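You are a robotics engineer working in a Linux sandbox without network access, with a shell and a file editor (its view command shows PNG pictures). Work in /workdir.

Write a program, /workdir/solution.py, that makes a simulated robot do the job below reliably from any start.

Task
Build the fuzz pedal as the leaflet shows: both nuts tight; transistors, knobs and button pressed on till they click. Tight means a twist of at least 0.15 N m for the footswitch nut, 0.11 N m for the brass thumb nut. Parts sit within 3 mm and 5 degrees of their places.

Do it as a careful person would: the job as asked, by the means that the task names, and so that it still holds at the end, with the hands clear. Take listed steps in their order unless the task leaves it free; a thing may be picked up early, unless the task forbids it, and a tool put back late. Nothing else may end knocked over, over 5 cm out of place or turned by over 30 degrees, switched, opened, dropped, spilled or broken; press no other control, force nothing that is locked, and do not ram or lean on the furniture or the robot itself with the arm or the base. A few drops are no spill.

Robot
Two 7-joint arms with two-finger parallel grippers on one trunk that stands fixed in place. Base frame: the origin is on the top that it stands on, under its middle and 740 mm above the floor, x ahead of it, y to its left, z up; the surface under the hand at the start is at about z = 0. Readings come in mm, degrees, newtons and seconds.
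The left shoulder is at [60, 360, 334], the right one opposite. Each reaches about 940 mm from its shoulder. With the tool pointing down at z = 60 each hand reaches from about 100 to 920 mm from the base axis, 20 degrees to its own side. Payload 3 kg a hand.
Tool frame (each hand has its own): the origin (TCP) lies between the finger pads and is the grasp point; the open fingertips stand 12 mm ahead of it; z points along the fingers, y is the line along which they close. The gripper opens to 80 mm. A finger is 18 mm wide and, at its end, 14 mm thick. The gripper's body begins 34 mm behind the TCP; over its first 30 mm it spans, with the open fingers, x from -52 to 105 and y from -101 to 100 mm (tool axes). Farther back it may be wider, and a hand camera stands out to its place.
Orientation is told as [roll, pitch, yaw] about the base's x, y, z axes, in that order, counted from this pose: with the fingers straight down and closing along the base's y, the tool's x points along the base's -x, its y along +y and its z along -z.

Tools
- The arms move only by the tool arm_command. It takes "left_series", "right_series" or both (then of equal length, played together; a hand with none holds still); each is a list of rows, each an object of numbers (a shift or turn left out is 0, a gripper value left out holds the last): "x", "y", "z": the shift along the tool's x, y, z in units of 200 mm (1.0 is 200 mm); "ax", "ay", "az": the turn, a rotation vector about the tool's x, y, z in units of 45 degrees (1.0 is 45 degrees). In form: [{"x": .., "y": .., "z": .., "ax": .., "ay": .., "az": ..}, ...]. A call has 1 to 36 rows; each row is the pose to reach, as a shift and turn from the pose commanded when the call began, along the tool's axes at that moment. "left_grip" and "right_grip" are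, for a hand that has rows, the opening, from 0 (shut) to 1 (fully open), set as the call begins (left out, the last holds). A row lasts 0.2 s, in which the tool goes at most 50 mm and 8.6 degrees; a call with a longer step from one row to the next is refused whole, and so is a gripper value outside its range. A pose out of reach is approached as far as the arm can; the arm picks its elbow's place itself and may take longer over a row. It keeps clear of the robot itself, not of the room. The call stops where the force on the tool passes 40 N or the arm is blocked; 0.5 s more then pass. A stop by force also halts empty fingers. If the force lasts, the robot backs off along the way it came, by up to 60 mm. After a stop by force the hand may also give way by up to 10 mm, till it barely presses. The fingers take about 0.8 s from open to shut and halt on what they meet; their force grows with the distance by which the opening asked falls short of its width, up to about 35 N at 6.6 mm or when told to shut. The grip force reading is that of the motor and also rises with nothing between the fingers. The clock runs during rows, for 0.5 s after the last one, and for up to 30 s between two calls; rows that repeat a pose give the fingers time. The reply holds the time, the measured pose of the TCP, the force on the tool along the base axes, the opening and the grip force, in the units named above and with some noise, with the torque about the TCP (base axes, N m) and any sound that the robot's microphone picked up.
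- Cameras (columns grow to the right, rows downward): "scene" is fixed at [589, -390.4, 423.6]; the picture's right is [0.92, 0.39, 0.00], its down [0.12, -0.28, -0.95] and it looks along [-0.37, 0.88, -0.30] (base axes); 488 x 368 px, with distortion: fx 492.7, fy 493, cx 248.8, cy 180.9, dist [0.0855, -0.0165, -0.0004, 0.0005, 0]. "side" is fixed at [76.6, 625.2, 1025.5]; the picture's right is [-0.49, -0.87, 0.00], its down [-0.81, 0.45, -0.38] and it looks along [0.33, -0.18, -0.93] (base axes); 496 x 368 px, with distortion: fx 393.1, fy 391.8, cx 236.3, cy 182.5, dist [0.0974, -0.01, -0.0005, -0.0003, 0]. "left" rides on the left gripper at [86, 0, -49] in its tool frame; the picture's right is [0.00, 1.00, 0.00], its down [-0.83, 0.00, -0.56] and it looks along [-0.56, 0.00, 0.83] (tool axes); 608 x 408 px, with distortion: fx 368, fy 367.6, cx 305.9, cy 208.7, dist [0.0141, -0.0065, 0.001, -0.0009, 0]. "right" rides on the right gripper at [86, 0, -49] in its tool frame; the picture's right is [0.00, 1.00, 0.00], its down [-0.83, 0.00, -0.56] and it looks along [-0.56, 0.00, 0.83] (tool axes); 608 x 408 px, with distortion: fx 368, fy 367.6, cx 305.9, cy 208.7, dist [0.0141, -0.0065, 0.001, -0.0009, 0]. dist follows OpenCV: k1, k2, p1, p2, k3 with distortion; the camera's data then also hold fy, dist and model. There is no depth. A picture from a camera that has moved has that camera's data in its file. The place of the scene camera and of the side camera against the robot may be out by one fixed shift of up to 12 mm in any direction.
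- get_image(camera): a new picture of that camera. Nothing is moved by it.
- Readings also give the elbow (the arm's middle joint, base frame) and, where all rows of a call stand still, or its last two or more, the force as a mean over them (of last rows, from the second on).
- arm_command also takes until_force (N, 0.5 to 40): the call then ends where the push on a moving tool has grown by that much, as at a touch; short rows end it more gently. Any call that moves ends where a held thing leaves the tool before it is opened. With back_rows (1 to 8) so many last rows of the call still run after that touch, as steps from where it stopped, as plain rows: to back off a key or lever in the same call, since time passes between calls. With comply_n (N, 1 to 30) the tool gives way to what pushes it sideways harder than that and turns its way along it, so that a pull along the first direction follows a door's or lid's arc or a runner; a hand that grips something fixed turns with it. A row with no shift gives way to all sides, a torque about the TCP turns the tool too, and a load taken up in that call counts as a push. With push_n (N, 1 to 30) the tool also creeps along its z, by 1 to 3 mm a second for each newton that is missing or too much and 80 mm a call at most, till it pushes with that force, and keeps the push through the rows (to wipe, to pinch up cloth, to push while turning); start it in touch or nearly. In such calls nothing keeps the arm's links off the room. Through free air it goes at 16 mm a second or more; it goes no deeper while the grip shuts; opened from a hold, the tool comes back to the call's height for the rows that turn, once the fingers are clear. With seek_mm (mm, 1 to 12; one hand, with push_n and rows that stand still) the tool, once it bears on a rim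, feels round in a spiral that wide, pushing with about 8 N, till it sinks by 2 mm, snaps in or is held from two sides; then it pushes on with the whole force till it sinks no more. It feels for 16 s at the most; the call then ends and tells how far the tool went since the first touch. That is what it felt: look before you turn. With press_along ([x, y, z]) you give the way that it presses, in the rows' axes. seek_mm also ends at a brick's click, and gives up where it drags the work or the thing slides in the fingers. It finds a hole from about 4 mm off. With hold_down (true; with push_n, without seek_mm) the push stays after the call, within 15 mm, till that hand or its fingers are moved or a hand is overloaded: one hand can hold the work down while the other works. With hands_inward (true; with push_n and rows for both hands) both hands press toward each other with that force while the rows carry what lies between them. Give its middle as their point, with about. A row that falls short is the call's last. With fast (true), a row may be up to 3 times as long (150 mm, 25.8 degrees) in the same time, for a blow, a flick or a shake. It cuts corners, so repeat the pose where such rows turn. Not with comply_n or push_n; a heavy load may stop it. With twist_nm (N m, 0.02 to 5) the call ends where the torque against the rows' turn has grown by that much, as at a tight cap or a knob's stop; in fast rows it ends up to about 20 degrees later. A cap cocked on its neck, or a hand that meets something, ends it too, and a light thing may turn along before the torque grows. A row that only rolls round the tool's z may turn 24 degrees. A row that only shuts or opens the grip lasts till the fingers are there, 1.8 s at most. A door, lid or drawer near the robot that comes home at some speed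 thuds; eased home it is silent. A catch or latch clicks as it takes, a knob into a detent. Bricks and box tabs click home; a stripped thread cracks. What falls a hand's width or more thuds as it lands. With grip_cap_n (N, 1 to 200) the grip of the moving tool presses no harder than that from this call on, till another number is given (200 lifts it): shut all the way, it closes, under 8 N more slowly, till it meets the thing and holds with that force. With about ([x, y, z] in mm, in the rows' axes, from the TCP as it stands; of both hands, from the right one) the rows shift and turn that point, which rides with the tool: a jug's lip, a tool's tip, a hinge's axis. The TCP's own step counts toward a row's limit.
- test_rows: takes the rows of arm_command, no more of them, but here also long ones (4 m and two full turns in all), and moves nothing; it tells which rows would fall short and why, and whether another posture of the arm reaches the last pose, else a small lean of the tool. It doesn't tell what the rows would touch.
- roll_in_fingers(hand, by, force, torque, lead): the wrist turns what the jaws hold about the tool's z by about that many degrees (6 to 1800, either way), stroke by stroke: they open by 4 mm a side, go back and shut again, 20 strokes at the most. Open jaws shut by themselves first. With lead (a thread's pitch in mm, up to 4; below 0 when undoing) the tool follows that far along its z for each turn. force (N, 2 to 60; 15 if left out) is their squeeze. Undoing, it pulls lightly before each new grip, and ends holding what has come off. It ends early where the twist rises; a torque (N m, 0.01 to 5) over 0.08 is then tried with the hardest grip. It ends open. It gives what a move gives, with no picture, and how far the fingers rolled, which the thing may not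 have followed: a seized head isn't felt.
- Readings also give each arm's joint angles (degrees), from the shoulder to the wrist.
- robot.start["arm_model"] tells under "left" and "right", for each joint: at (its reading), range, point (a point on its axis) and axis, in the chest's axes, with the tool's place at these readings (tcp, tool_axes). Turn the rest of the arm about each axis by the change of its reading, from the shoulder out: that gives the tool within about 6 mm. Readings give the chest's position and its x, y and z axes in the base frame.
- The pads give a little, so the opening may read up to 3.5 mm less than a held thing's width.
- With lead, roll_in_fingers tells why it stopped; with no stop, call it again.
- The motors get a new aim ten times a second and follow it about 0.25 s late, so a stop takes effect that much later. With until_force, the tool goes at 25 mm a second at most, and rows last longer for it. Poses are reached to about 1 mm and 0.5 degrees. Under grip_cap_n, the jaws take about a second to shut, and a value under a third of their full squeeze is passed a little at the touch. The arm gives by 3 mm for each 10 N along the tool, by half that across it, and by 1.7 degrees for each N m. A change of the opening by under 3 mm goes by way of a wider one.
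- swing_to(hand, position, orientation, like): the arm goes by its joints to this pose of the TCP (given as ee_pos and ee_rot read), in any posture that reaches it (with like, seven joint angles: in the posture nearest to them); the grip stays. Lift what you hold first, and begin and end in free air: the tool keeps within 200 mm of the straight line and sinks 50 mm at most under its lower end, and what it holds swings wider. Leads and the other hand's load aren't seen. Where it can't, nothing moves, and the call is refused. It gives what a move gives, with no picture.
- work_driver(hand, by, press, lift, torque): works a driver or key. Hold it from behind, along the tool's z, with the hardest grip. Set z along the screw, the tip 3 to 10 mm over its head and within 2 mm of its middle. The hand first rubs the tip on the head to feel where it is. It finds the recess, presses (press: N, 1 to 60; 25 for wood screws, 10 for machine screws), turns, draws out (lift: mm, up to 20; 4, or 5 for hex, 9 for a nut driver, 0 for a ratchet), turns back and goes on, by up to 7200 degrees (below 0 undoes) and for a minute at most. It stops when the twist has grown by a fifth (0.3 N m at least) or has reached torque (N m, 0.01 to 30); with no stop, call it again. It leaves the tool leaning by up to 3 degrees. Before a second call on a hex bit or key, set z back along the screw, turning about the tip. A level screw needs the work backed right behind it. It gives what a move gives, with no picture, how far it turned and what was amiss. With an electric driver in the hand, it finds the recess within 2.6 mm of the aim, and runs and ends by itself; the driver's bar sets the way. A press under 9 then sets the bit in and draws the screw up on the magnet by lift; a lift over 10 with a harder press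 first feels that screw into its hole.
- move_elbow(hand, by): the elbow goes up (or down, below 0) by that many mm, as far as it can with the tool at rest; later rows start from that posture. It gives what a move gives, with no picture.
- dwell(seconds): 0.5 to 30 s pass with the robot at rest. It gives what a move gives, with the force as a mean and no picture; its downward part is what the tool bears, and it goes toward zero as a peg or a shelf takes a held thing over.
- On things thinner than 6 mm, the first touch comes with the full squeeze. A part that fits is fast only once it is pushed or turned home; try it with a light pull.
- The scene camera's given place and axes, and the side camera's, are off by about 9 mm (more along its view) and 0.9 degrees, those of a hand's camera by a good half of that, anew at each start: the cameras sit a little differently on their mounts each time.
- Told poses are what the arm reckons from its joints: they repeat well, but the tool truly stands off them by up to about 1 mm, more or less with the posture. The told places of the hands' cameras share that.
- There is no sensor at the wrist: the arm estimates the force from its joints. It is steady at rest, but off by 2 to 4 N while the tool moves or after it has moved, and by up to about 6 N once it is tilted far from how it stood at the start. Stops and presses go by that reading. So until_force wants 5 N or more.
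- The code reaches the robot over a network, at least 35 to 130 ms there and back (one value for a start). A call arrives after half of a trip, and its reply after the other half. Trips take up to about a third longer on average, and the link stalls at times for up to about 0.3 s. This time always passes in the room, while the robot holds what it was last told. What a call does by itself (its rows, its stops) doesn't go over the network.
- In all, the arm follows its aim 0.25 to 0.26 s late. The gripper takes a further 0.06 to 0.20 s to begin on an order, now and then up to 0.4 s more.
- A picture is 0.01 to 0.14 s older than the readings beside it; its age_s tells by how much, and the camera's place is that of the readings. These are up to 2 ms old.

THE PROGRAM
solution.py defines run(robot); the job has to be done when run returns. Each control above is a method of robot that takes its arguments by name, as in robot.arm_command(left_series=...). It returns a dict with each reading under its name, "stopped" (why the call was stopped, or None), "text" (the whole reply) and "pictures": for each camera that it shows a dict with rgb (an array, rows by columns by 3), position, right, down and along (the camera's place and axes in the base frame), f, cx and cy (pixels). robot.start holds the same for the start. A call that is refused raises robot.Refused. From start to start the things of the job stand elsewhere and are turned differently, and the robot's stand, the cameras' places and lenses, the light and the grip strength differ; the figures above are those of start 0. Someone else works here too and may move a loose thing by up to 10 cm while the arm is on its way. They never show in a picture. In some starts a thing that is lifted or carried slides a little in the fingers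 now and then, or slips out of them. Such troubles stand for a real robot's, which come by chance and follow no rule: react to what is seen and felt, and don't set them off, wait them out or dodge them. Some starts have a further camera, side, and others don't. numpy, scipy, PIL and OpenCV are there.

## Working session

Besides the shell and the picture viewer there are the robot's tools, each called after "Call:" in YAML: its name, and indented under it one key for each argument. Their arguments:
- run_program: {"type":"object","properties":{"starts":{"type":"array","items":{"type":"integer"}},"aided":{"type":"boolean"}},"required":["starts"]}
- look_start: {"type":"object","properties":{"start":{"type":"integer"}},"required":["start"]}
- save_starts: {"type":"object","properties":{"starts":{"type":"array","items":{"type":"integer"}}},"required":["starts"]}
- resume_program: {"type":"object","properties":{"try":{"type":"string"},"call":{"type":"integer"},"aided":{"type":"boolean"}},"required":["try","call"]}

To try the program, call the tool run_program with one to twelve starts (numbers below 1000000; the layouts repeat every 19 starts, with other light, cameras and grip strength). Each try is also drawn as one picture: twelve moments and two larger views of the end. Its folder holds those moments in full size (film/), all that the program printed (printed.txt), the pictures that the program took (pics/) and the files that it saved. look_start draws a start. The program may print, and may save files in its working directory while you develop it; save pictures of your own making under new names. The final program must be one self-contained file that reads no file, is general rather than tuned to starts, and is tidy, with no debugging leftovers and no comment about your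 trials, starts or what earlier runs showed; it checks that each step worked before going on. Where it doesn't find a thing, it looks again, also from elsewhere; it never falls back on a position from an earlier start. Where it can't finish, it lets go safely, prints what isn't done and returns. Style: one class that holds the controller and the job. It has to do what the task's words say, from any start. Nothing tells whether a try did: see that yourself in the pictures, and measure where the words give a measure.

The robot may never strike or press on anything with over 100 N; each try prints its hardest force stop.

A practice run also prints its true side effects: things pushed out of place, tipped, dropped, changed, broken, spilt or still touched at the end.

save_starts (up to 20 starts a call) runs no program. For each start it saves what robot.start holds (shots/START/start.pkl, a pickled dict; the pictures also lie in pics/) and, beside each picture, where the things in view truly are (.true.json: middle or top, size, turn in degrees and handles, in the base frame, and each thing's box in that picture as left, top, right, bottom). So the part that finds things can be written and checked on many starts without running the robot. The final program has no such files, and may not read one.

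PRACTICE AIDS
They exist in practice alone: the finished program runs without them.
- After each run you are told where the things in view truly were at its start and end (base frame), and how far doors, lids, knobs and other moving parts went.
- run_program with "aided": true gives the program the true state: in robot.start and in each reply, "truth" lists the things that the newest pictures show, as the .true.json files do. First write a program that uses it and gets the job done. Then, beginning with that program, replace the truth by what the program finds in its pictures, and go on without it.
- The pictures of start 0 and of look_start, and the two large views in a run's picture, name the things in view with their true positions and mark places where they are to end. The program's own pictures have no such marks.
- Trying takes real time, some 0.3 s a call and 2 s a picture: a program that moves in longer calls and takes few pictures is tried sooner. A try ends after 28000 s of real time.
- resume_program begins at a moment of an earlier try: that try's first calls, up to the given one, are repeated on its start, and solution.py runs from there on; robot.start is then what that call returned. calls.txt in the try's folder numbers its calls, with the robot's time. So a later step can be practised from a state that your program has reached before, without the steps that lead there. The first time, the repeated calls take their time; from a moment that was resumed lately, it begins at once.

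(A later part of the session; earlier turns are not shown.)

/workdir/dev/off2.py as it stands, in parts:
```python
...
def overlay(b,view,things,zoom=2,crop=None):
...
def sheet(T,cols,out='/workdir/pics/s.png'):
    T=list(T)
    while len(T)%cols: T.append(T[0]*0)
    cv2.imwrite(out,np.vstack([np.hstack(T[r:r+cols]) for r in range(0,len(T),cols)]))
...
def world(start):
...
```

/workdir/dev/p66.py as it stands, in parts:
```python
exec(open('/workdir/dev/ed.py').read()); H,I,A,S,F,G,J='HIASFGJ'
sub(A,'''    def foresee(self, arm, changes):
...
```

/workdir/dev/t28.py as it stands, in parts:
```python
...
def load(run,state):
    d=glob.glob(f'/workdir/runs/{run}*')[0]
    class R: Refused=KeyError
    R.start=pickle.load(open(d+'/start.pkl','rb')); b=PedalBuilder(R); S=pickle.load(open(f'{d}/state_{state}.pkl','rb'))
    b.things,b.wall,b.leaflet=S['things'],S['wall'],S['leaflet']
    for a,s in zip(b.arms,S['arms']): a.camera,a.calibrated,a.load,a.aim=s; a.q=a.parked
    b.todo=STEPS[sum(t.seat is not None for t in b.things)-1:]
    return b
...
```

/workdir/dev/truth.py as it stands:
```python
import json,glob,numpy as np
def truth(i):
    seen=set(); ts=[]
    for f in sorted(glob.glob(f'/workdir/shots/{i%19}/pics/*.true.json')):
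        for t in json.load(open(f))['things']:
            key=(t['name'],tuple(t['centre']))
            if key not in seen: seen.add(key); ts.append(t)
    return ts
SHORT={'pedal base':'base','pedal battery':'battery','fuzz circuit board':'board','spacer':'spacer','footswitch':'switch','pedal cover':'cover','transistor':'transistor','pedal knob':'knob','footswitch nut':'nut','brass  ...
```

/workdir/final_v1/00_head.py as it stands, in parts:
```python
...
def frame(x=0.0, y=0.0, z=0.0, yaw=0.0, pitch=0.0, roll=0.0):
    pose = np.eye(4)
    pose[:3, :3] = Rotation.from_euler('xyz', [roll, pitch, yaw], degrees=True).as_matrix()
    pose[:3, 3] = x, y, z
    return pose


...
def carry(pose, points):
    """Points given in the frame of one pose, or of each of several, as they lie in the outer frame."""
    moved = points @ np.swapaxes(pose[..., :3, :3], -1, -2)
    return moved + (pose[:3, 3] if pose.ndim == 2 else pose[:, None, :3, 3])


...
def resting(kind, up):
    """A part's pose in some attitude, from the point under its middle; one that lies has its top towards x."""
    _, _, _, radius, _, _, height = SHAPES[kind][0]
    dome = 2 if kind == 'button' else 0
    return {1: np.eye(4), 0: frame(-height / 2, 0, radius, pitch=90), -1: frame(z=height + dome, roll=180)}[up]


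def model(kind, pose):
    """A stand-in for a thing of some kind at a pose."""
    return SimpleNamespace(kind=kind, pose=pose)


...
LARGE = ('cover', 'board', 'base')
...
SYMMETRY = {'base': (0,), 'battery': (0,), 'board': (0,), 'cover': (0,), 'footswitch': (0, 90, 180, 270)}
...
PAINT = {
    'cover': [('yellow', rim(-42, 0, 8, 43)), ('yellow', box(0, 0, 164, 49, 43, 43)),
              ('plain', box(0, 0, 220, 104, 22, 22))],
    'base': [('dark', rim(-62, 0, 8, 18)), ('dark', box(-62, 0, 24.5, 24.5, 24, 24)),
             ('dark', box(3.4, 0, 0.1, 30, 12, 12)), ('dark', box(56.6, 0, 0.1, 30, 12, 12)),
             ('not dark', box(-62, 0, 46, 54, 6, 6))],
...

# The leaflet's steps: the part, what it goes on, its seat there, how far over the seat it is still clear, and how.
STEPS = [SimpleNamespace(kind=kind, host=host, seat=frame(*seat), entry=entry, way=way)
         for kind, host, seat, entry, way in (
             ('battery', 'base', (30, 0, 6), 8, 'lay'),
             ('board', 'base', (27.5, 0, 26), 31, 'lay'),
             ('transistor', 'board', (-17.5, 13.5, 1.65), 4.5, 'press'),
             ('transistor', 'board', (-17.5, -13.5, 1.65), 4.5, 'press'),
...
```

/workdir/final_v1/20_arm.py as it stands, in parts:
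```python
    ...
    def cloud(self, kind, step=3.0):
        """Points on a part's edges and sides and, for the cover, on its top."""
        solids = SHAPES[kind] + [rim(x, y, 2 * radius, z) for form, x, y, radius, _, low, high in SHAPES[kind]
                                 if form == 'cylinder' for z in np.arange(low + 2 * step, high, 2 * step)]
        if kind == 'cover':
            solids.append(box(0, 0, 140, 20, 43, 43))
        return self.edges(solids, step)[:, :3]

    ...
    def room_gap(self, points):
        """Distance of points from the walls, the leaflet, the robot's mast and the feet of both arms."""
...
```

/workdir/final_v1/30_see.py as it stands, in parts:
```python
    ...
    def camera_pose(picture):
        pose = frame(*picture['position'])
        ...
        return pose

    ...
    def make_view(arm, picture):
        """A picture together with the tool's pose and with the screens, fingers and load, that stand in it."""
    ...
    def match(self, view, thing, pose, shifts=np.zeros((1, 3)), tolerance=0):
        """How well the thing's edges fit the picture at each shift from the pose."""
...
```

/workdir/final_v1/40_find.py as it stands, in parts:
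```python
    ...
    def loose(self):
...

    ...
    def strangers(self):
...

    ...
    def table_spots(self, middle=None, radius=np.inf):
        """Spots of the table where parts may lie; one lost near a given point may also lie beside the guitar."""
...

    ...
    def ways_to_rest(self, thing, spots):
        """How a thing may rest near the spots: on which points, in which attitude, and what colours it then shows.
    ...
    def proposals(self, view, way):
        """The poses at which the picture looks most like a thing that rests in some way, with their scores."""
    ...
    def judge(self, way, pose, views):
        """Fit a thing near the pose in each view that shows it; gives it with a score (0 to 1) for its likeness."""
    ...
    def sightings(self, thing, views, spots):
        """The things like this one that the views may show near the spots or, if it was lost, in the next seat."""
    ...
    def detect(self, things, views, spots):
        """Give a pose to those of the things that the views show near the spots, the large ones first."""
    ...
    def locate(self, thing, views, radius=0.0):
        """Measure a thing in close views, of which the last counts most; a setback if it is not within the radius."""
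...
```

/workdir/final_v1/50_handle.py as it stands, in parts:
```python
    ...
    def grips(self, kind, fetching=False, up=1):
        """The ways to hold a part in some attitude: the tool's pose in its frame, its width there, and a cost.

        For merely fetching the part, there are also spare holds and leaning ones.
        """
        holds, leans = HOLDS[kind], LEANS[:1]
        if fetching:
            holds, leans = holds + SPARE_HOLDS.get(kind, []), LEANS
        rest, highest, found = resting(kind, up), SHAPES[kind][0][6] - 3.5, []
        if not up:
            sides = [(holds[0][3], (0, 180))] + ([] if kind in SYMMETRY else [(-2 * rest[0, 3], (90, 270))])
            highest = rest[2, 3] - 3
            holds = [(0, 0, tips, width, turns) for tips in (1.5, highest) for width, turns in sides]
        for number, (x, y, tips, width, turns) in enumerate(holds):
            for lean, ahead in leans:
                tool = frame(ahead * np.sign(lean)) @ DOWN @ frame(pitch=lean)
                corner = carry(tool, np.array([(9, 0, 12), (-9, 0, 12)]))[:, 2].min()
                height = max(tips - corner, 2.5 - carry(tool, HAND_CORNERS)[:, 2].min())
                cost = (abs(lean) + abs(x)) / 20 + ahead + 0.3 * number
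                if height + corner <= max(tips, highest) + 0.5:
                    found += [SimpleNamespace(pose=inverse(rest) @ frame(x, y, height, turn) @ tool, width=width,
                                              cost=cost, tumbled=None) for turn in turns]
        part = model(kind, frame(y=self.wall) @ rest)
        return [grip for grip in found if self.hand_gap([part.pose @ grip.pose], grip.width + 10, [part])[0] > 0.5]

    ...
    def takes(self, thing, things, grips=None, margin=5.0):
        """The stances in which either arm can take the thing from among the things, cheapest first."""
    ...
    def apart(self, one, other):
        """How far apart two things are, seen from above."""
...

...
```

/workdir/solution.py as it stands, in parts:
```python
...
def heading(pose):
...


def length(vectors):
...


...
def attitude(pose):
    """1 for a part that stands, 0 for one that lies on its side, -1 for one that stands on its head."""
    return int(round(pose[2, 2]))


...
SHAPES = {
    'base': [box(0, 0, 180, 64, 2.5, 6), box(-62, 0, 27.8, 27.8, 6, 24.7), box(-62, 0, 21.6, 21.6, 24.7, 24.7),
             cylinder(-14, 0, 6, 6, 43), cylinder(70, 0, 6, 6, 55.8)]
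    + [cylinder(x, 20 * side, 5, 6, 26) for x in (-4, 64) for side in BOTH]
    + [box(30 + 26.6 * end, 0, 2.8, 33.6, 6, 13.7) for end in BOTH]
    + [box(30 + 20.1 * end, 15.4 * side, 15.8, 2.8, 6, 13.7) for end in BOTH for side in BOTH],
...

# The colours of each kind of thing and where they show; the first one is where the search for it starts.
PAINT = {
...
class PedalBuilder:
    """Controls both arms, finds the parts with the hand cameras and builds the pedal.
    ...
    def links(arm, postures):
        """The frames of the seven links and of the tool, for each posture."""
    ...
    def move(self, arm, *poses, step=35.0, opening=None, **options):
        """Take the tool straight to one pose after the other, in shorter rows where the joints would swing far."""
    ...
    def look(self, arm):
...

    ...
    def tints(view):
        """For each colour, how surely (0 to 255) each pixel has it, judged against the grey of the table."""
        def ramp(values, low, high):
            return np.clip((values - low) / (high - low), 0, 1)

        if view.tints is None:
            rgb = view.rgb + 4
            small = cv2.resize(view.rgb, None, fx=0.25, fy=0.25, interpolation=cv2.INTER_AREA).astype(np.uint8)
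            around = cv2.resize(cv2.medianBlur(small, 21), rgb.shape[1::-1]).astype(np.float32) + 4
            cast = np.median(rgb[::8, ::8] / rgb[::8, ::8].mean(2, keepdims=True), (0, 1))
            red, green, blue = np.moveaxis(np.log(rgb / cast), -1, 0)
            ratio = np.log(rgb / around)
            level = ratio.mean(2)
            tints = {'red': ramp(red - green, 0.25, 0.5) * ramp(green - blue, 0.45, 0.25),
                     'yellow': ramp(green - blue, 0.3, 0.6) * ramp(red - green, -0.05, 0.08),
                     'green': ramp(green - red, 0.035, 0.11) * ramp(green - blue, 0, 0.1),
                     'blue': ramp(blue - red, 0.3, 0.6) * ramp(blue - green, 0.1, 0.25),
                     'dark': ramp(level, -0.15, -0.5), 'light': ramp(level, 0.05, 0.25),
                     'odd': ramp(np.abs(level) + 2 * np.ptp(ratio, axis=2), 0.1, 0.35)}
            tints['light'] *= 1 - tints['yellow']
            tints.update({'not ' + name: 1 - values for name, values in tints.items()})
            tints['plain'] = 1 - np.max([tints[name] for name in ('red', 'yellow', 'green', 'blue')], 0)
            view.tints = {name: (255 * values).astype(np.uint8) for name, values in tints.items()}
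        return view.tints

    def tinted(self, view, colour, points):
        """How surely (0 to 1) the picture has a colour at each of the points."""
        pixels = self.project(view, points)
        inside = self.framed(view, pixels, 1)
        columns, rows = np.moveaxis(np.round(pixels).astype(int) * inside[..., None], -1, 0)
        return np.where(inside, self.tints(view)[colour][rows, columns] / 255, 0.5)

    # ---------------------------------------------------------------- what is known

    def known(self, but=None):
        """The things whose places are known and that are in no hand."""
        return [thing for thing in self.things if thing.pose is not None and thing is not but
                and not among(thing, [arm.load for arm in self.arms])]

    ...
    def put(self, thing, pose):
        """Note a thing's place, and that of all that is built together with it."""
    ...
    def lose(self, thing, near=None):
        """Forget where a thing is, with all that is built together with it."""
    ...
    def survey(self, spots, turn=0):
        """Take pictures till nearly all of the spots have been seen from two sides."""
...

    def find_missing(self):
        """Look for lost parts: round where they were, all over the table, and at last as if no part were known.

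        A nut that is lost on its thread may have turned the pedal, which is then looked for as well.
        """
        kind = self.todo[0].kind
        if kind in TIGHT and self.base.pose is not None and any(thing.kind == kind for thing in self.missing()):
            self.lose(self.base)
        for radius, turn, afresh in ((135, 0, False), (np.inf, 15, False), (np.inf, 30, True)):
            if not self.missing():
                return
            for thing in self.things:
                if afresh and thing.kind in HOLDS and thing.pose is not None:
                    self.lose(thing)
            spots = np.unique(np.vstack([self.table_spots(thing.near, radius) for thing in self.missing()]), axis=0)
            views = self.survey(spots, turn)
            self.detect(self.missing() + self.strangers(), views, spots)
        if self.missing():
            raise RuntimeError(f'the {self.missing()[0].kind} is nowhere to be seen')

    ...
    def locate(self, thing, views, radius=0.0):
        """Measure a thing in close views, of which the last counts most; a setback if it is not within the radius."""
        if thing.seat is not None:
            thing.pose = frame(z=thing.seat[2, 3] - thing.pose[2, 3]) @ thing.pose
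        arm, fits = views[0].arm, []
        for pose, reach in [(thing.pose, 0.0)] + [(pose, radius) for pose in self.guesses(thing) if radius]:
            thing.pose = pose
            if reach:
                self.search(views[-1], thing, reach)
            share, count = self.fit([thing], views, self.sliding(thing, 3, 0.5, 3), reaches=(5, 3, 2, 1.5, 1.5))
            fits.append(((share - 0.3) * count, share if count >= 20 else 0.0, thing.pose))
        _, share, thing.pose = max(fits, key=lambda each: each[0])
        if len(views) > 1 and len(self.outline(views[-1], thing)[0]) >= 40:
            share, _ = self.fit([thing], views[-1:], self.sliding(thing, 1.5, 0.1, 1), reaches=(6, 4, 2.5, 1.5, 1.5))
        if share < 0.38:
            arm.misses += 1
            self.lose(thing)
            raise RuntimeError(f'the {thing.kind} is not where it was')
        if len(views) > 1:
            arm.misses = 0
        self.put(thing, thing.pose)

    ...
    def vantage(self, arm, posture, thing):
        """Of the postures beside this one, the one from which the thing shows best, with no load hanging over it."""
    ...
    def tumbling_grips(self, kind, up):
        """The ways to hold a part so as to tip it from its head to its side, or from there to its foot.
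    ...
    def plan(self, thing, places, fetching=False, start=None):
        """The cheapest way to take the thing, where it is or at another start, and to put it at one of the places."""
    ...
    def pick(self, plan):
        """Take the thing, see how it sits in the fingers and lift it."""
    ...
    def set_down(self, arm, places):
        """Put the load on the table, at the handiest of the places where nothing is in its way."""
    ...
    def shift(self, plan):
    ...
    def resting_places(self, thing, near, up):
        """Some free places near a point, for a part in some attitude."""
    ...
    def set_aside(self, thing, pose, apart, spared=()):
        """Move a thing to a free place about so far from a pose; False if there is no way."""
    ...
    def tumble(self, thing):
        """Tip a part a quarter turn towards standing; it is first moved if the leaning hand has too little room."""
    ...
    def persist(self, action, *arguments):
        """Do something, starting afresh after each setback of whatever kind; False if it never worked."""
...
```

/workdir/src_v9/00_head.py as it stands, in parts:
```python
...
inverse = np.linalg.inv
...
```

```bash
cd /workdir; cat >> dev/off2.py <<'E'
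def pic_view(b,run,n,gap=20):
    f=glob.glob(f'/workdir/runs/{run}*/pics/{n:03d}_*.png')[0]; p=json.load(open(f[:-3]+'json')); p['rgb']=cv2.imread(f)[...,::-1].copy()
    arm=b.arms['right' in f.split('/')[-1]]; arm.pose=b.camera_pose(p)@inverse(arm.camera); arm.gap=gap
    v=b.make_view(arm,p); v.raw=p['rgb']; return v
E
cat > dev/t62.py <<'E'
exec(open('/workdir/dev/off2.py').read())
b=world(214); t=next(t for t in b.things if t.kind=='transistor'); b.things=[t]
v=[pic_view(b,'074_start214',n) for n in (227,229)]
way=SimpleNamespace(kind='transistor',rest=np.eye(4),paint=PAINT['transistor'],points=np.array([(x,y,0.) for x in (350,375) for y in (250,275)]))
P=[b.proposals(each,way)[0][1] for each in v]; print([p[:3,3] for p in P])
T=[]
for dx,dy in ((0,0),(1,1),(2,2),(-1,-1)):
    t.pose=frame(dx,dy)@P[0]@resting('transistor',-1); t.near=t.pose[:3,3]; t.misfits=0
    b.locate(t,v[:1],12); p1=t.pose.copy(); T.append(overlay(b,v[0],[t],4,(300,300)))
    b.locate(t,v); print(p1[:3,3],p1[2,2],t.pose[:3,3]); T.append(overlay(b,v[1],[t],4,(300,300)))
sheet(T,4)
E
python3 dev/t62.py
```

```text
[array([371., 265.,   0.]), array([369., 262.,   0.])]
[375.77 269.72  14.3 ] -1.0 [375.17 270.19  14.29]
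[375.73 269.68  14.31] -1.0 [375.1  270.22  14.3 ]
[375.76 269.71  14.3 ] -1.0 [375.09 270.19  14.29]
[375.78 269.73  14.29] -1.0 [375.21 270.19  14.3 ]
```

View /workdir/pics/s.png

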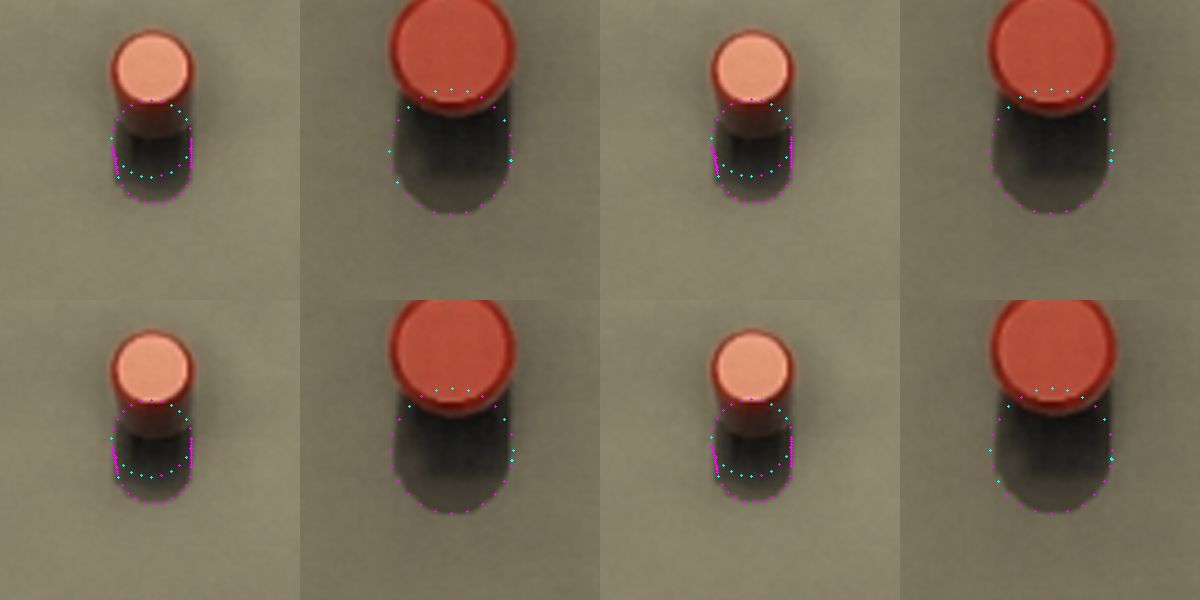

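```bash
cd /workdir; cat > dev/t63.py <<'E'
exec(open('/workdir/dev/off2.py').read())
b=world(218); S=b.strangers(); fs=next(t for t in b.things if t.kind=='footswitch'); b.things=S+[fs]
V=[pic_view(b,'074_start218',n,0) for n in (313,315,317,323)]
for a in b.arms: a.calibrated=False
spots=b.table_spots(np.array([206,-71,0]),135)
for t in S:
    way=b.ways_to_rest(SimpleNamespace(kind=t.kind,seat=None,near=None),spots)[0]
    r=b.judge(way,t.pose,V); print(t.kind,t.pose[:2,3],round(r.score,2),r.pose[:2,3])
for t in b.things: t.pose=None; t.near=None
fs.near=np.array([206,-71,0])
b.todo=[STEPS[0]]; b.things.append(SimpleNamespace(kind='base',pose=None,seat=None))
b.detect(S+[fs],V,spots)
for t in S+[fs]: print(t.kind,None if t.pose is None else (t.pose[:3,3],t.pose[:3,2]))
E
python3 dev/t63.py; grep -h "control knob" runs/074_start218/*.txt | head -3
```

```text
guitar knob [ 235. -136.] 0.0 [ 235. -136.]
guitar knob [ 300. -136.] 0.0 [ 300. -136.]
guitar knob [ 365. -136.] 0.0 [ 365. -136.]
guitar switch tip [ 436. -136.] 0.0 [ 436. -136.]
guitar knob (array([ 299.48, -128.68,    0.  ]), array([-0.,  0.,  1.]))
guitar knob None
guitar knob None
guitar switch tip None
footswitch (array([ 236.41, -102.74,    9.8 ]), array([-0.98, -0.19,  0.  ]))
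```

```bash
cd /workdir; cat > dev/t63.py <<'E'
exec(open('/workdir/dev/off2.py').read())
b=world(218); S=b.strangers(); fs=next(t for t in b.things if t.kind=='footswitch'); b.things=S+[fs]
V=[pic_view(b,'074_start218',n,0) for n in (313,315,317,323)]
for a in b.arms: a.calibrated=False
spots=b.table_spots(np.array([206,-71,0]),135)
old=[t.pose for t in S]
for t in b.things: t.pose=None; t.near=None
for t,p in zip(S,old):
    way=b.ways_to_rest(t,spots)[0]
    print(t.kind,p[:2,3],[(round(r.score,2),r.pose[:2,3].round()) for r in [b.judge(way,p,V)]+[b.judge(way,p,[v]) for v in V]])
b.todo=[STEPS[0]]
for s in b.sightings(S[0],V,spots): print(s.pose[:2,3].round(),round(s.score,2))
E
python3 dev/t63.py
```

```text
guitar knob [ 235. -136.] [(np.float64(0.05), array([ 238., -156.])), (np.float64(0.02), array([ 247., -145.])), (np.float64(0.05), array([ 238., -156.])), (np.float64(0.03), array([ 228., -121.])), (np.float64(0.04), array([ 229., -118.]))]
guitar knob [ 300. -136.] [(np.float64(0.64), array([ 300., -129.])), (np.float64(0.53), array([ 302., -130.])), (np.float64(0.55), array([ 300., -129.])), (0.0, array([ 300., -136.])), (np.float64(0.54), array([ 297., -136.]))]
guitar knob [ 365. -136.] [(np.float64(0.52), array([ 367., -131.])), (np.float64(0.52), array([ 367., -131.])), (0.0, array([ 365., -136.])), (0.0, array([ 365., -136.])), (0.0, array([ 365., -136.]))]
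guitar switch tip [ 436. -136.] [(np.float64(0.47), array([ 436., -131.])), (np.float64(0.47), array([ 436., -131.])), (0.0, array([ 436., -136.])), (0.0, array([ 436., -136.])), (0.0, array([ 436., -136.]))]
[ 299. -129.] 0.63
[ 261. -174.] 0.39
[ 221. -100.] 0.18
[341. -34.] 0.26
[ 232. -100.] 0.17
[ 203. -107.] 0.16
[337.  -2.] 0.17
[ 265. -168.] 0.35
[336. -25.] 0.21
[325.   5.] 0.14
```

```bash
cd /workdir; cat > dev/t64.py <<'E'
exec(open('/workdir/dev/off2.py').read())
import collections
rng=np.random.default_rng(0); N=collections.Counter(); F=collections.Counter(); bad=[]
for s in range(19):
    b=world(s)
    for a in b.arms: a.q=a.parked
    b.whim=2
    for t in b.loose():
        if t.kind in LARGE+('battery',): continue
        home=t.pose; fixed=b.strangers()
        for k in range(4):
            p=frame(*(home[:2,3]+rng.normal(0,22,2)),0,rng.uniform(0,360))@resting(t.kind,0); t.pose=p
            if min(b.apart(t,o) for o in fixed)<2 or b.room_gap(carry(p,b.cloud(t.kind,8))).min()<1: continue
            N[t.kind]+=1
            if not b.takes(t,fixed):
                F[t.kind]+=1; bad.append((s,t.kind,p[:2,3].round(),round(np.degrees(np.arctan2(p[1,2],p[0,2]))),'str' if b.takes(t,[]) else 'room', b.wall))
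        t.pose=home
print({k:(F[k],N[k]) for k in N})
for x in bad: print(*x)
E
time python3 dev/t64.py
```

```text
{'spacer': (3, 148), 'footswitch': (9, 76), 'transistor': (5, 150), 'knob': (12, 151), 'footswitch nut': (6, 75), 'thumb nut': (3, 76), 'button': (2, 76)}
0 footswitch [201. 315.] -126 room 848
0 footswitch [182. 299.] 49 room 848
1 spacer [76. 21.] 104 room 548
1 footswitch [496. -78.] -61 room 548
1 footswitch [493. -67.] -107 room 548
2 transistor [187. 395.] -179 room 648
2 knob [145. 411.] 171 room 648
2 knob [127. 456.] -149 room 648
2 knob [106. 457.] -114 room 648
2 knob [120. 452.] -150 room 648
3 footswitch [461. -78.] -91 room 548
3 knob [211. 478.] -6 room 548
5 footswitch [470.  48.] -88 room 548
7 knob [149. 317.] -67 room 548
7 knob [133. 303.] 5 room 548
7 footswitch nut [ 78. 227.] -115 room 548
8 footswitch [ 248. -115.] -54 str 548
11 spacer [160. 309.] 133 room 548
11 footswitch [497.  84.] 95 room 548
11 transistor [31. 65.] 91 room 548
11 footswitch nut [346. 521.] -29 room 548
11 button [190. 378.] 115 room 548
12 button [151. 354.] -27 room 548
13 spacer [504.  61.] -50 room 548
14 knob [172. 430.] 53 room 548
14 knob [203. 461.] 2 room 548
14 knob [167. 455.] 40 room 548
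14 thumb nut [626. 434.] 82 room 548
14 thumb nut [544. 456.] 22 room 548
14 thumb nut [557. 468.] 30 room 548
15 knob [230. 436.] -152 room 548
15 knob [241. 444.] 93 room 548
17 transistor [150. 300.] -48 room 648
17 transistor [165. 293.] 174 room 648
17 transistor [140. 277.] 83 room 648
17 footswitch nut [152. 404.] -122 room 648
17 footswitch nut [153. 376.] 145 room 648
17 footswitch nut [144. 385.] -53 room 648
17 footswitch nut [153. 438.] 50 room 648
18 footswitch [476. 308.] -106 room 848
real	2m54.955s
user	2m43.477s
sys	0m11.580s
```

```bash
cd /workdir; cp -r final final_v1b 2>/dev/null; python3 - <<'E'
import re
p='/workdir/final/50_handle.py'
import glob
p=glob.glob('/workdir/final/50_*.py')[0]; s=open(p).read()
old="""            sides = [(holds[0][3], (0, 180))] + ([] if kind in SYMMETRY else [(-2 * rest[0, 3], (90, 270))])
            highest = rest[2, 3] - 3
            holds = [(0, 0, tips, width, turns) for tips in (1.5, highest) for width, turns in sides]
"""
new="""            sides = [(0, holds[0][3], 0), STEM if kind == 'footswitch' else (0, -2 * rest[0, 3], 90)]
            highest = rest[2, 3] - 3
            holds = [(x, 0, tips, width, (turn + skew, turn + skew + 180))
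                     for skew in SKEWS for tips in (1.5, highest) for x, width, turn in sides]
"""
assert old in s; open(p,'w').write(s.replace(old,new))
p=glob.glob('/workdir/final/00_*.py')[0]; s=open(p).read()
old="""
# The leaflet's steps:"""
new="""STEM = (24, 11.2, 0)  # where along a lying footswitch its stem is held, its width, and the hand's turn
SKEWS = (0, 20, -20)  # by which the fingers may be off square to a lying part; it swings round as they close

# The leaflet's steps:"""
assert old in s; open(p,'w').write(s.replace(old,new))
E
rm -rf final_v1b; cat > dev/t65.py <<'E'
exec(open('/workdir/dev/off2.py').read())
bad='''0 footswitch [201. 315.] -126
0 footswitch [182. 299.] 49
1 spacer [76. 21.] 104
1 footswitch [496. -78.] -61
1 footswitch [493. -67.] -107
2 transistor [187. 395.] -179
2 knob [145. 411.] 171
2 knob [127. 456.] -149
2 knob [106. 457.] -114
2 knob [120. 452.] -150
3 footswitch [461. -78.] -91
3 knob [211. 478.] -6
5 footswitch [470.  48.] -88
7 knob [149. 317.] -67
7 knob [133. 303.] 5
7 footswitch nut [ 78. 227.] -115
8 footswitch [ 248. -115.] -54
11 spacer [160. 309.] 133
11 footswitch [497.  84.] 95
11 transistor [31. 65.] 91
11 footswitch nut [346. 521.] -29
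11 button [190. 378.] 115
12 button [151. 354.] -27
13 spacer [504.  61.] -50
14 knob [172. 430.] 53
14 knob [203. 461.] 2
14 knob [167. 455.] 40
14 thumb nut [626. 434.] 82
14 thumb nut [544. 456.] 22
14 thumb nut [557. 468.] 30
15 knob [230. 436.] -152
15 knob [241. 444.] 93
17 transistor [150. 300.] -48
17 transistor [165. 293.] 174
17 transistor [140. 277.] 83
17 footswitch nut [152. 404.] -122
17 footswitch nut [153. 376.] 145
17 footswitch nut [144. 385.] -53
17 footswitch nut [153. 438.] 50
18 footswitch [476. 308.] -106
9 footswitch [236. -103.] -169'''
import re
for l in bad.split('\n'):
    s,k,x,y,h=re.match(r'(\d+) (.*) \[\s*(\S+)\s+(\S+)\] (\S+)',l).groups(); b=world(int(s))
    for a in b.arms: a.q=a.parked
    b.whim=2; p=frame(float(x),float(y),0,float(h))@resting(k,0); t=model(k,p); t0=time.time()
    n=len(b.takes(t,b.strangers())); dt=time.time()-t0
    g=p@inverse(resting(k,0))
    print(l,'lying',n,'standing',len(b.takes(model(k,g),b.strangers())),len(b.grips(k,True,0)),round(dt,1))
E
time python3 dev/t65.py
```

```text
0 footswitch [201. 315.] -126 lying 8 standing 80 164 0.3
0 footswitch [182. 299.] 49 lying 8 standing 68 164 0.3
1 spacer [76. 21.] 104 lying 0 standing 150 168 0.2
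1 footswitch [496. -78.] -61 lying 24 standing 97 164 0.3
1 footswitch [493. -67.] -107 lying 0 standing 110 164 0.2
2 transistor [187. 395.] -179 lying 6 standing 62 168 0.2
2 knob [145. 411.] 171 lying 0 standing 5 240 0.3
2 knob [127. 456.] -149 lying 6 standing 4 240 0.3
2 knob [106. 457.] -114 lying 0 standing 3 240 0.3
2 knob [120. 452.] -150 lying 2 standing 4 240 0.3
3 footswitch [461. -78.] -91 lying 1 standing 171 164 0.2
3 knob [211. 478.] -6 lying 0 standing 13 240 0.3
5 footswitch [470.  48.] -88 lying 13 standing 163 164 0.3
7 knob [149. 317.] -67 lying 0 standing 2 240 0.3
7 knob [133. 303.] 5 lying 0 standing 0 240 0.3
7 footswitch nut [ 78. 227.] -115 lying 28 standing 27 264 0.4
8 footswitch [ 248. -115.] -54 lying 3 standing 242 164 0.2
11 spacer [160. 309.] 133 lying 0 standing 104 168 0.2
11 footswitch [497.  84.] 95 lying 0 standing 91 164 0.2
11 transistor [31. 65.] 91 lying 2 standing 46 168 0.2
11 footswitch nut [346. 521.] -29 lying 0 standing 17 264 0.4
11 button [190. 378.] 115 lying 20 standing 26 264 0.4
12 button [151. 354.] -27 lying 0 standing 0 264 0.3
13 spacer [504.  61.] -50 lying 42 standing 162 168 0.3
14 knob [172. 430.] 53 lying 6 standing 10 240 0.3
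14 knob [203. 461.] 2 lying 6 standing 11 240 0.3
14 knob [167. 455.] 40 lying 0 standing 2 240 0.3
14 thumb nut [626. 434.] 82 lying 0 standing 0 240 0.3
14 thumb nut [544. 456.] 22 lying 0 standing 2 240 0.3
14 thumb nut [557. 468.] 30 lying 0 standing 2 240 0.3
15 knob [230. 436.] -152 lying 26 standing 44 240 0.3
15 knob [241. 444.] 93 lying 32 standing 45 240 0.3
17 transistor [150. 300.] -48 lying 0 standing 54 168 0.2
17 transistor [165. 293.] 174 lying 10 standing 124 168 0.2
17 transistor [140. 277.] 83 lying 0 standing 92 168 0.2
17 footswitch nut [152. 404.] -122 lying 6 standing 4 264 0.3
17 footswitch nut [153. 376.] 145 lying 0 standing 0 264 0.3
17 footswitch nut [144. 385.] -53 lying 0 standing 0 264 0.3
17 footswitch nut [153. 438.] 50 lying 6 standing 8 264 0.3
18 footswitch [476. 308.] -106 lying 32 standing 113 164 0.3
9 footswitch [236. -103.] -169 lying 16 standing 234 164 0.3
real	0m17.691s
user	0m17.334s
sys	0m0.531s
```

```bash
cd /workdir; cat > dev/ed.py <<'E'
import glob
def ed(n,old,new):
    p=glob.glob(f'/workdir/final/{n}_*.py')[0]; s=open(p).read(); assert s.count(old)==1,(s.count(old),old); open(p,'w').write(s.replace(old,new))
E
python3 - <<'E'
exec(open('/workdir/dev/ed.py').read())
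ed('30','''        return np.where(inside, self.tints(view)[colour][rows, columns] / 255, 0.5)
''','''        return np.where(inside, self.tints(view)[colour][rows, columns] / 255, 0.5)

    def hue(self, view, thing):
        """How much of a thing shows its own colour, which a shadow of like outline does not; 1 if it is grey."""
        colour, points = PAINT[thing.kind][0][0], self.cloud(thing.kind, 8)
        inner = carry(thing.pose, 0.7 * points + 0.3 * points.mean(0))
        return self.tinted(view, colour, inner).mean() if colour in HUES else 1.0
''')
ed('30',"for name in ('red', 'yellow', 'green', 'blue')]","for name in HUES]")
ed('00','''# The colours of each kind of thing and where they show;''','''HUES = ('red', 'yellow', 'green', 'blue')
# The colours of each kind of thing and where they show;''')
ed('40','''            fits.append(((share - 0.3) * count, share if count >= 20 else 0.0, thing.pose))
''','''            merit = (share - 0.3) * count * (0.3 + self.hue(views[-1], thing))
            fits.append((merit, share if count >= 20 else 0.0, thing.pose))
''')
ed('40','''    def find_missing(self):
''','''    def forget_moved(self, views, spots):
        """Forget the places of guitar parts near the spots that a falling part has knocked away from there."""
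        for thing in self.strangers():
            if thing.pose is not None and length(thing.pose[:3, 3] - spots).min() < 25:
                pose, thing.pose = thing.pose, None
                if not 0 < self.judge(self.ways_to_rest(thing, spots)[0], pose, views).score < 0.12:
                    thing.pose = pose

    def find_missing(self):
''')
ed('40','''            views = self.survey(spots, turn)
''','''            views = self.survey(spots, turn)
            self.forget_moved(views, spots)
''')
E
python3 dev/t62.py
cat > dev/x_skew.py <<'E'

class Test(PedalBuilder):
    def build(self):
        self.persist(self.find_all)
        for kind,tests in (('transistor',((0,20),(90,-20),(0,40))),('spacer',((0,-20),(90,20),(0,40))),('knob',((0,20),(0,40))),('footswitch',((0,20),(24,0),(24,-20))),('thumb nut',((0,20),(90,20)))):
            t=min((t for t in self.loose() if t.kind==kind),key=lambda t:length(t.pose[:2,3]-(330,self.wall-400)))
            def lay():
                self.find_missing()
                if attitude(t.pose):
                    t.pose=t.pose@inverse(resting(kind,attitude(t.pose)))@resting(kind,-1) if kind!='footswitch' else t.pose
                    t.misfits=1
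                    if kind=='footswitch':
                        g=self.tumbling_grips(kind,0)
                        gs=[SimpleNamespace(pose=x.tumbled.pose,width=x.width,cost=0,tumbled=SimpleNamespace(pose=x.pose,width=x.width,cost=0)) for x in g]
                        self.tumbling_grips=lambda k,u:gs
                        self.set_aside(t,t.pose,60)
                        p=self.plan(t,self.resting_places(t,t.pose[:3,3],0)[:24]); del self.tumbling_grips; self.shift(p)
                    else: self.tumble(t)
                    t.misfits=0
            for a,skew in tests:
                def go():
                    lay()
                    rest=resting(kind,0); full=[g for g in PedalBuilder.grips(self,kind,True,0)]
                    def ok(g):
                        p=rest@g.pose; h=(heading(p)-(a if a==90 else 0)-(20 if skew==40 else skew)+90)%180-90
                        return p[2,2]<-0.99 and abs(h)<1 and abs(p[0,3]-(24 if a==24 else 0))<1
                    gs=[g for g in full if ok(g)]
                    if skew==40: gs=[SimpleNamespace(pose=inverse(rest)@frame(yaw=20)@rest@g.pose,width=g.width,cost=0,tumbled=None) for g in gs]
                    self.grips=lambda *k:gs
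                    try: plan=self.plan(t,self.resting_places(t,t.pose[:3,3],0)[:24],True)
                    finally: del self.grips
                    if not plan: print('no plan',len(gs)); return
                    arm=plan.take.arm; w=plan.take.grip.width
                    sf=self.set_fingers
                    def spy(arm,o):
                        sf(arm,o)
                        if o==0: print(kind,a,skew,'width',w,'gap',arm.gap)
                    self.set_fingers=spy
                    try: self.pick(plan)
                    finally: del self.set_fingers
                    print('   lifted gap',arm.gap); self.look(arm); self.set_down(arm,[plan.put.place])
                    self.move(arm,self.links(arm,self.vantage(arm,arm.q,t))[0,7])
                    r=self.robot.get_image(camera=arm.name)
                    print('   planned',carry(t.pose,np.array([0,0,SHAPES[kind][0][6]/2])).round(),round(np.degrees(np.arctan2(t.pose[1,2],t.pose[0,2]))),[(x['centre'],x['yaw'],x['tilt']) for x in r['truth'] if length(np.subtract(x['centre'],t.pose[:3,3]))<35])
                    self.lose(t)
                try: go()
                except Exception as e:
                    print('   FAIL',repr(e)); self.persist(self.recover)
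        self.persist(self.park)
def run(robot):
    Test(robot).build()
E
cat final/*.py dev/x_skew.py > solution.py
```

```text
[array([371., 265.,   0.]), array([369., 262.,   0.])]
[370.14 264.17  14.3 ] -1.0 [369.85 264.15  14.23]
[372.42 266.4   14.3 ] -1.0 [372.13 266.02  14.31]
[372.54 266.52  14.31] -1.0 [371.36 266.49  14.31]
[370.11 264.14  14.29] -1.0 [369.85 264.15  14.22]
```

Call:
run_program:
  starts: [0]
  aided: true

```text
start 0: the program ran to its end; ended at 593 s after 384 calls; force stops 0; side effects: none; picture: runs/076_start0/film.png
truly, at the start (base frame, mm): pedal base middle [224.0, 680.0, 29.0], turned -179.0 degrees; pedal battery middle [407.0, 278.0, 9.0], turned 88.0 degrees; fuzz circuit board middle [267.0, 398.0, 18.0], turned 128.0 degrees; spacer middle [439.0, 615.0, 9.0], turned 2.0 degrees; spacer middle [382.0, 512.0, 9.0], turned 148.0 degrees; footswitch middle [213.0, 314.0, 25.0], turned 126.0 degrees; pedal cover middle [398.0, 704.0, 22.0], turned -91.0 degrees; transistor middle [411.0, 457.0, 8.0], turned 12.0 degrees; pedal knob middle [212.0, 530.0, 8.0], turned 126.0 degrees; transistor middle [296.0, 226.0, 8.0], turned 54.0 degrees; pedal knob middle [261.0, 510.0, 8.0], turned -89.0 degrees; footswitch nut middle [408.0, 572.0, 5.0], turned 139.0 degrees; brass thumb nut middle [359.0, 554.0, 6.0], turned 83.0 degrees; footswitch button middle [171.0, 532.0, 6.0], turned -84.0 degrees; guitar leaflet middle [620.0, -150.0, 133.0], turned -90.0 degrees; black pickup middle [396.0, 95.0, 16.0], turned -94.0 degrees
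truly, at the end (base frame, mm): pedal base middle [224.0, 680.0, 29.0], turned -179.0 degrees; pedal battery middle [407.0, 278.0, 9.0], turned 88.0 degrees; fuzz circuit board middle [267.0, 398.0, 18.0], turned 128.0 degrees; spacer middle [439.0, 615.0, 9.0], turned 2.0 degrees; spacer middle [390.0, 467.0, 6.0], turned 110.0 degrees; footswitch middle [329.0, 334.0, 10.0], turned -135.0 degrees; pedal cover middle [398.0, 704.0, 22.0], turned -91.0 degrees; transistor middle [478.0, 405.0, 5.0], turned -140.0 degrees; pedal knob middle [212.0, 530.0, 8.0], turned 126.0 degrees; transistor middle [296.0, 226.0, 8.0], turned 54.0 degrees; pedal knob middle [261.0, 510.0, 8.0], turned -89.0 degrees; footswitch nut middle [408.0, 572.0, 5.0], turned 139.0 degrees; brass thumb nut middle [348.0, 599.0, 8.0], turned 110.0 degrees; footswitch button middle [171.0, 532.0, 6.0], turned -84.0 degrees
transistor 0 20 width 9.6 gap 8.4
   lifted gap 8.4
   planned [410. 461.   5.] 135 [([409.0, 462.0, 5.0], -115.0, 90)]
transistor 90 -20 width 14.3 gap 15.4
   lifted gap 15.4
   planned [410. 461.   5.] 90 [([410.0, 462.0, 5.0], 180.0, 90)]
   FAIL RuntimeError('the transistor is not where it was')
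spacer 0 -20 width 13 gap 11.8
   lifted gap 11.8
   planned [395. 461.   7.] -45 [([396.0, 461.0, 7.0], 26.0, 90)]
spacer 90 20 width 16.4 gap 17.1
   lifted gap 17.1
   planned [395. 461.   7.] 0 [([390.0, 467.0, 6.0], 109.0, 90)]
spacer 0 40 width 13 gap 19.6
   FAIL RuntimeError('the fingers did not close on the spacer')
   FAIL RuntimeError('the knob is not where it was')
   FAIL RuntimeError('the knob is not where it was')
footswitch 0 20 width 19.8 gap 19.6
   lifted gap 19.6
   planned [320. 341.  10.] -45 [([330.0, 337.0, 10.0], -114.0, 90)]
footswitch 24 0 width 11.2 gap 10.1
   lifted gap 10.1
   planned [320. 341.  10.] -45 [([329.0, 334.0, 10.0], -135.0, 90)]
no plan 0
thumb nut 0 20 width 16 gap 14.6
   FAIL RuntimeError('the arm has no room for a move')
Setback: the arm has no room for a move.
Setback: the arm has no room for a move.
Setback: the arm has no room for a move.
Setback: the thumb nut could not be put down.
thumb nut 90 20 width 10.0 gap 10.9
   lifted gap 10.9
   planned [350. 596.   8.] 0 [([348.0, 599.0, 8.0], 110.0, 90)]
```

```bash
cd /workdir; sed -n 305,384p runs/076_start0/calls.txt | awk '{printf "%s %s %s;", $1,$2,substr($4,1,3)}'; ls runs/076_start0/pics/*.png | sed 's/.*\///; s/.png//' | tail -32 | tr '\n' ' '; cat runs/076_start0/pics/*.json >/dev/null; for f in $(ls runs/076_start0/pics/*.json | tail -22); do echo $(basename $f) $(python3 -c "
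import json;d=json.load(open('$f'));print(d.get('position'),d.get('along'),d.get('right')) if isinstance(d,dict) else None"); done | grep -v true
```

```text
305 474.1 swi;306 474.2 get;307 477.0 swi;308 477.1 get;309 483.2 swi;310 483.3 get;311 484.9 arm;312 485.0 get;313 486.9 arm;314 487.9 arm;315 487.9 get;316 489.1 arm;317 489.2 get;318 490.2 swi;319 491.4 swi;320 492.6 arm;321 495.2 arm;322 496.4 arm;323 497.6 arm;324 498.4 arm;325 498.4 get;326 500.1 swi;327 500.2 get;328 502.0 swi;329 502.1 get;330 504.1 swi;331 504.2 get;332 511.0 swi;333 513.6 swi;334 515.9 swi;335 516.0 get;336 518.1 arm;337 518.2 get;338 519.7 arm;339 520.9 arm;340 521.0 get;341 522.2 arm;342 523.3 swi;343 528.4 swi;344 529.3 swi;345 530.5 arm;346 533.3 arm;347 534.2 arm;348 535.4 arm;349 539.7 swi;350 542.1 swi;351 542.2 get;352 546.4 arm;353 546.5 get;354 548.1 arm;355 549.0 arm;356 549.1 get;357 551.9 swi;358 553.8 swi;359 556.3 swi;360 558.7 swi;361 560.5 arm;362 563.1 arm;363 564.1 arm;364 565.9 arm;365 569.1 swi;366 570.3 swi;367 570.4 get;368 573.2 arm;369 573.3 get;370 575.0 arm;371 575.9 arm;372 576.0 get;373 578.0 arm;374 578.0 get;375 580.2 swi;376 581.8 swi;377 583.5 arm;378 585.9 arm;379 586.9 arm;380 588.8 arm;381 589.6 arm;382 589.7 get;383 591.4 swi;384 593.2 swi;292_right 295_right 307_left 309_left 312_left 325_right 327_right 330_right 332_right 341_right 343_right 345_right 347_right 349_right 351_right 354_right 356_right 365_right 367_right 369_right 371_right 375_left 378_left 381_left 392_left 395_left 398_left 409_left 411_left 415_left 417_left 425_left 343_right.json [358.9, 361.2, 316.8] [0.1041, -0.0998, -0.9895] [0.7061, 0.7081, 0.0027]
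345_right.json [238.7, 361.4, 316.7] [0.1033, -0.0992, -0.9897] [0.7089, 0.7053, 0.0033]
347_right.json [289.4, 170.1, 300.9] [0.31, 0.3125, -0.8979] [-0.7052, 0.709, 0.0033]
349_right.json [387.1, 309.3, 135.8] [-0.5152, 0.234, -0.8245] [-0.4164, -0.9091, 0.0023]
351_right.json [419.0, 295.5, 90.8] [-0.513, 0.2333, -0.8261] [-0.4159, -0.9094, 0.0014]
354_right.json [418.2, 295.5, 64.5] [-0.5132, 0.2336, -0.8258] [-0.4162, -0.9093, 0.0014]
356_right.json [418.3, 295.1, 135.7] [-0.5129, 0.2329, -0.8262] [-0.4165, -0.9092, 0.0023]
365_right.json [371.6, 286.6, 135.5] [-0.3995, 0.3999, -0.8249] [-0.7095, -0.7047, 0.0019]
367_right.json [429.3, 289.0, 300.0] [-0.3121, 0.3145, -0.8965] [-0.7076, -0.7066, -0.0016]
369_right.json [458.9, 359.2, 300.4] [-0.4431, -0.0032, -0.8965] [-0.0018, -1.0, 0.0045]
371_right.json [430.0, 309.9, 299.7] [-0.3102, -0.3148, -0.897] [0.7076, -0.7066, 0.0033]
375_left.json [403.9, 527.7, 184.4] [-0.1621, 0.0933, -0.9824] [0.5004, 0.8658, -0.0003]
378_left.json [353.7, 556.9, 126.2] [-0.1624, 0.0941, -0.9822] [0.4994, 0.8664, 0.0005]
381_left.json [341.5, 563.9, 112.5] [-0.162, 0.0942, -0.9823] [0.4993, 0.8665, 0.0007]
392_left.json [271.8, 489.5, 138.3] [0.5276, 0.1929, -0.8273] [-0.3453, 0.9386, -0.0013]
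395_left.json [238.3, 473.5, 85.0] [0.5132, 0.2337, -0.8258] [-0.4104, 0.9119, 0.0029]
398_left.json [236.7, 475.2, 65.8] [0.5205, 0.2165, -0.826] [-0.3806, 0.9247, 0.0026]
409_left.json [328.3, 550.9, 135.1] [0.2367, 0.5126, -0.8254] [-0.9061, 0.423, 0.0028]
411_left.json [331.7, 505.4, 85.5] [0.1042, 0.5516, -0.8276] [-0.9835, 0.181, -0.0033]
415_left.json [334.0, 505.2, 63.0] [0.0864, 0.5543, -0.8278] [-0.9889, 0.1486, -0.0037]
417_left.json [333.4, 505.1, 135.4] [0.0859, 0.5558, -0.8269] [-0.989, 0.1479, -0.0033]
425_left.json [366.2, 548.4, 134.9] [-0.1868, 0.5295, -0.8274] [-0.9423, -0.3347, -0.0015]
```

```bash
cd /workdir; cat final/*.py > solution.py; cp -r final final_v2; awk 'length>120' solution.py | head; python3 -m pyflakes solution.py 2>/dev/null; python3 -c "import solution"; diff solution_final_v1.py solution.py
```

```text
182a183
> HUES = ('red', 'yellow', 'green', 'blue')
245a247,248
> STEM = (24, 11.2, 0)  # where along a lying footswitch its stem is held, its width, and the hand's turn
> SKEWS = (0, 20, -20)  # by which the fingers may be off square to a lying part; it swings round as they close
1021c1024
<             tints['plain'] = 1 - np.max([tints[name] for name in ('red', 'yellow', 'green', 'blue')], 0)
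---
>             tints['plain'] = 1 - np.max([tints[name] for name in HUES], 0)
1031a1035,1040
>     def hue(self, view, thing):
>         """How much of a thing shows its own colour, which a shadow of like outline does not; 1 if it is grey."""
>         colour, points = PAINT[thing.kind][0][0], self.cloud(thing.kind, 8)
>         inner = carry(thing.pose, 0.7 * points + 0.3 * points.mean(0))
>         return self.tinted(view, colour, inner).mean() if colour in HUES else 1.0
> 
1337a1347,1354
>     def forget_moved(self, views, spots):
>         """Forget the places of guitar parts near the spots that a falling part has knocked away from there."""
>         for thing in self.strangers():
>             if thing.pose is not None and length(thing.pose[:3, 3] - spots).min() < 25:
>                 pose, thing.pose = thing.pose, None
>                 if not 0 < self.judge(self.ways_to_rest(thing, spots)[0], pose, views).score < 0.12:
>                     thing.pose = pose
> 
1353a1371
>             self.forget_moved(views, spots)
1426c1444,1445
<             fits.append(((share - 0.3) * count, share if count >= 20 else 0.0, thing.pose))
---
>             merit = (share - 0.3) * count * (0.3 + self.hue(views[-1], thing))
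>             fits.append((merit, share if count >= 20 else 0.0, thing.pose))
1496c1515
<             sides = [(holds[0][3], (0, 180))] + ([] if kind in SYMMETRY else [(-2 * rest[0, 3], (90, 270))])
---
>             sides = [(0, holds[0][3], 0), STEM if kind == 'footswitch' else (0, -2 * rest[0, 3], 90)]
1498c1517,1518
<             holds = [(0, 0, tips, width, turns) for tips in (1.5, highest) for width, turns in sides]
---
>             holds = [(x, 0, tips, width, (turn + skew, turn + skew + 180))
>                      for skew in SKEWS for tips in (1.5, highest) for x, width, turn in sides]
```

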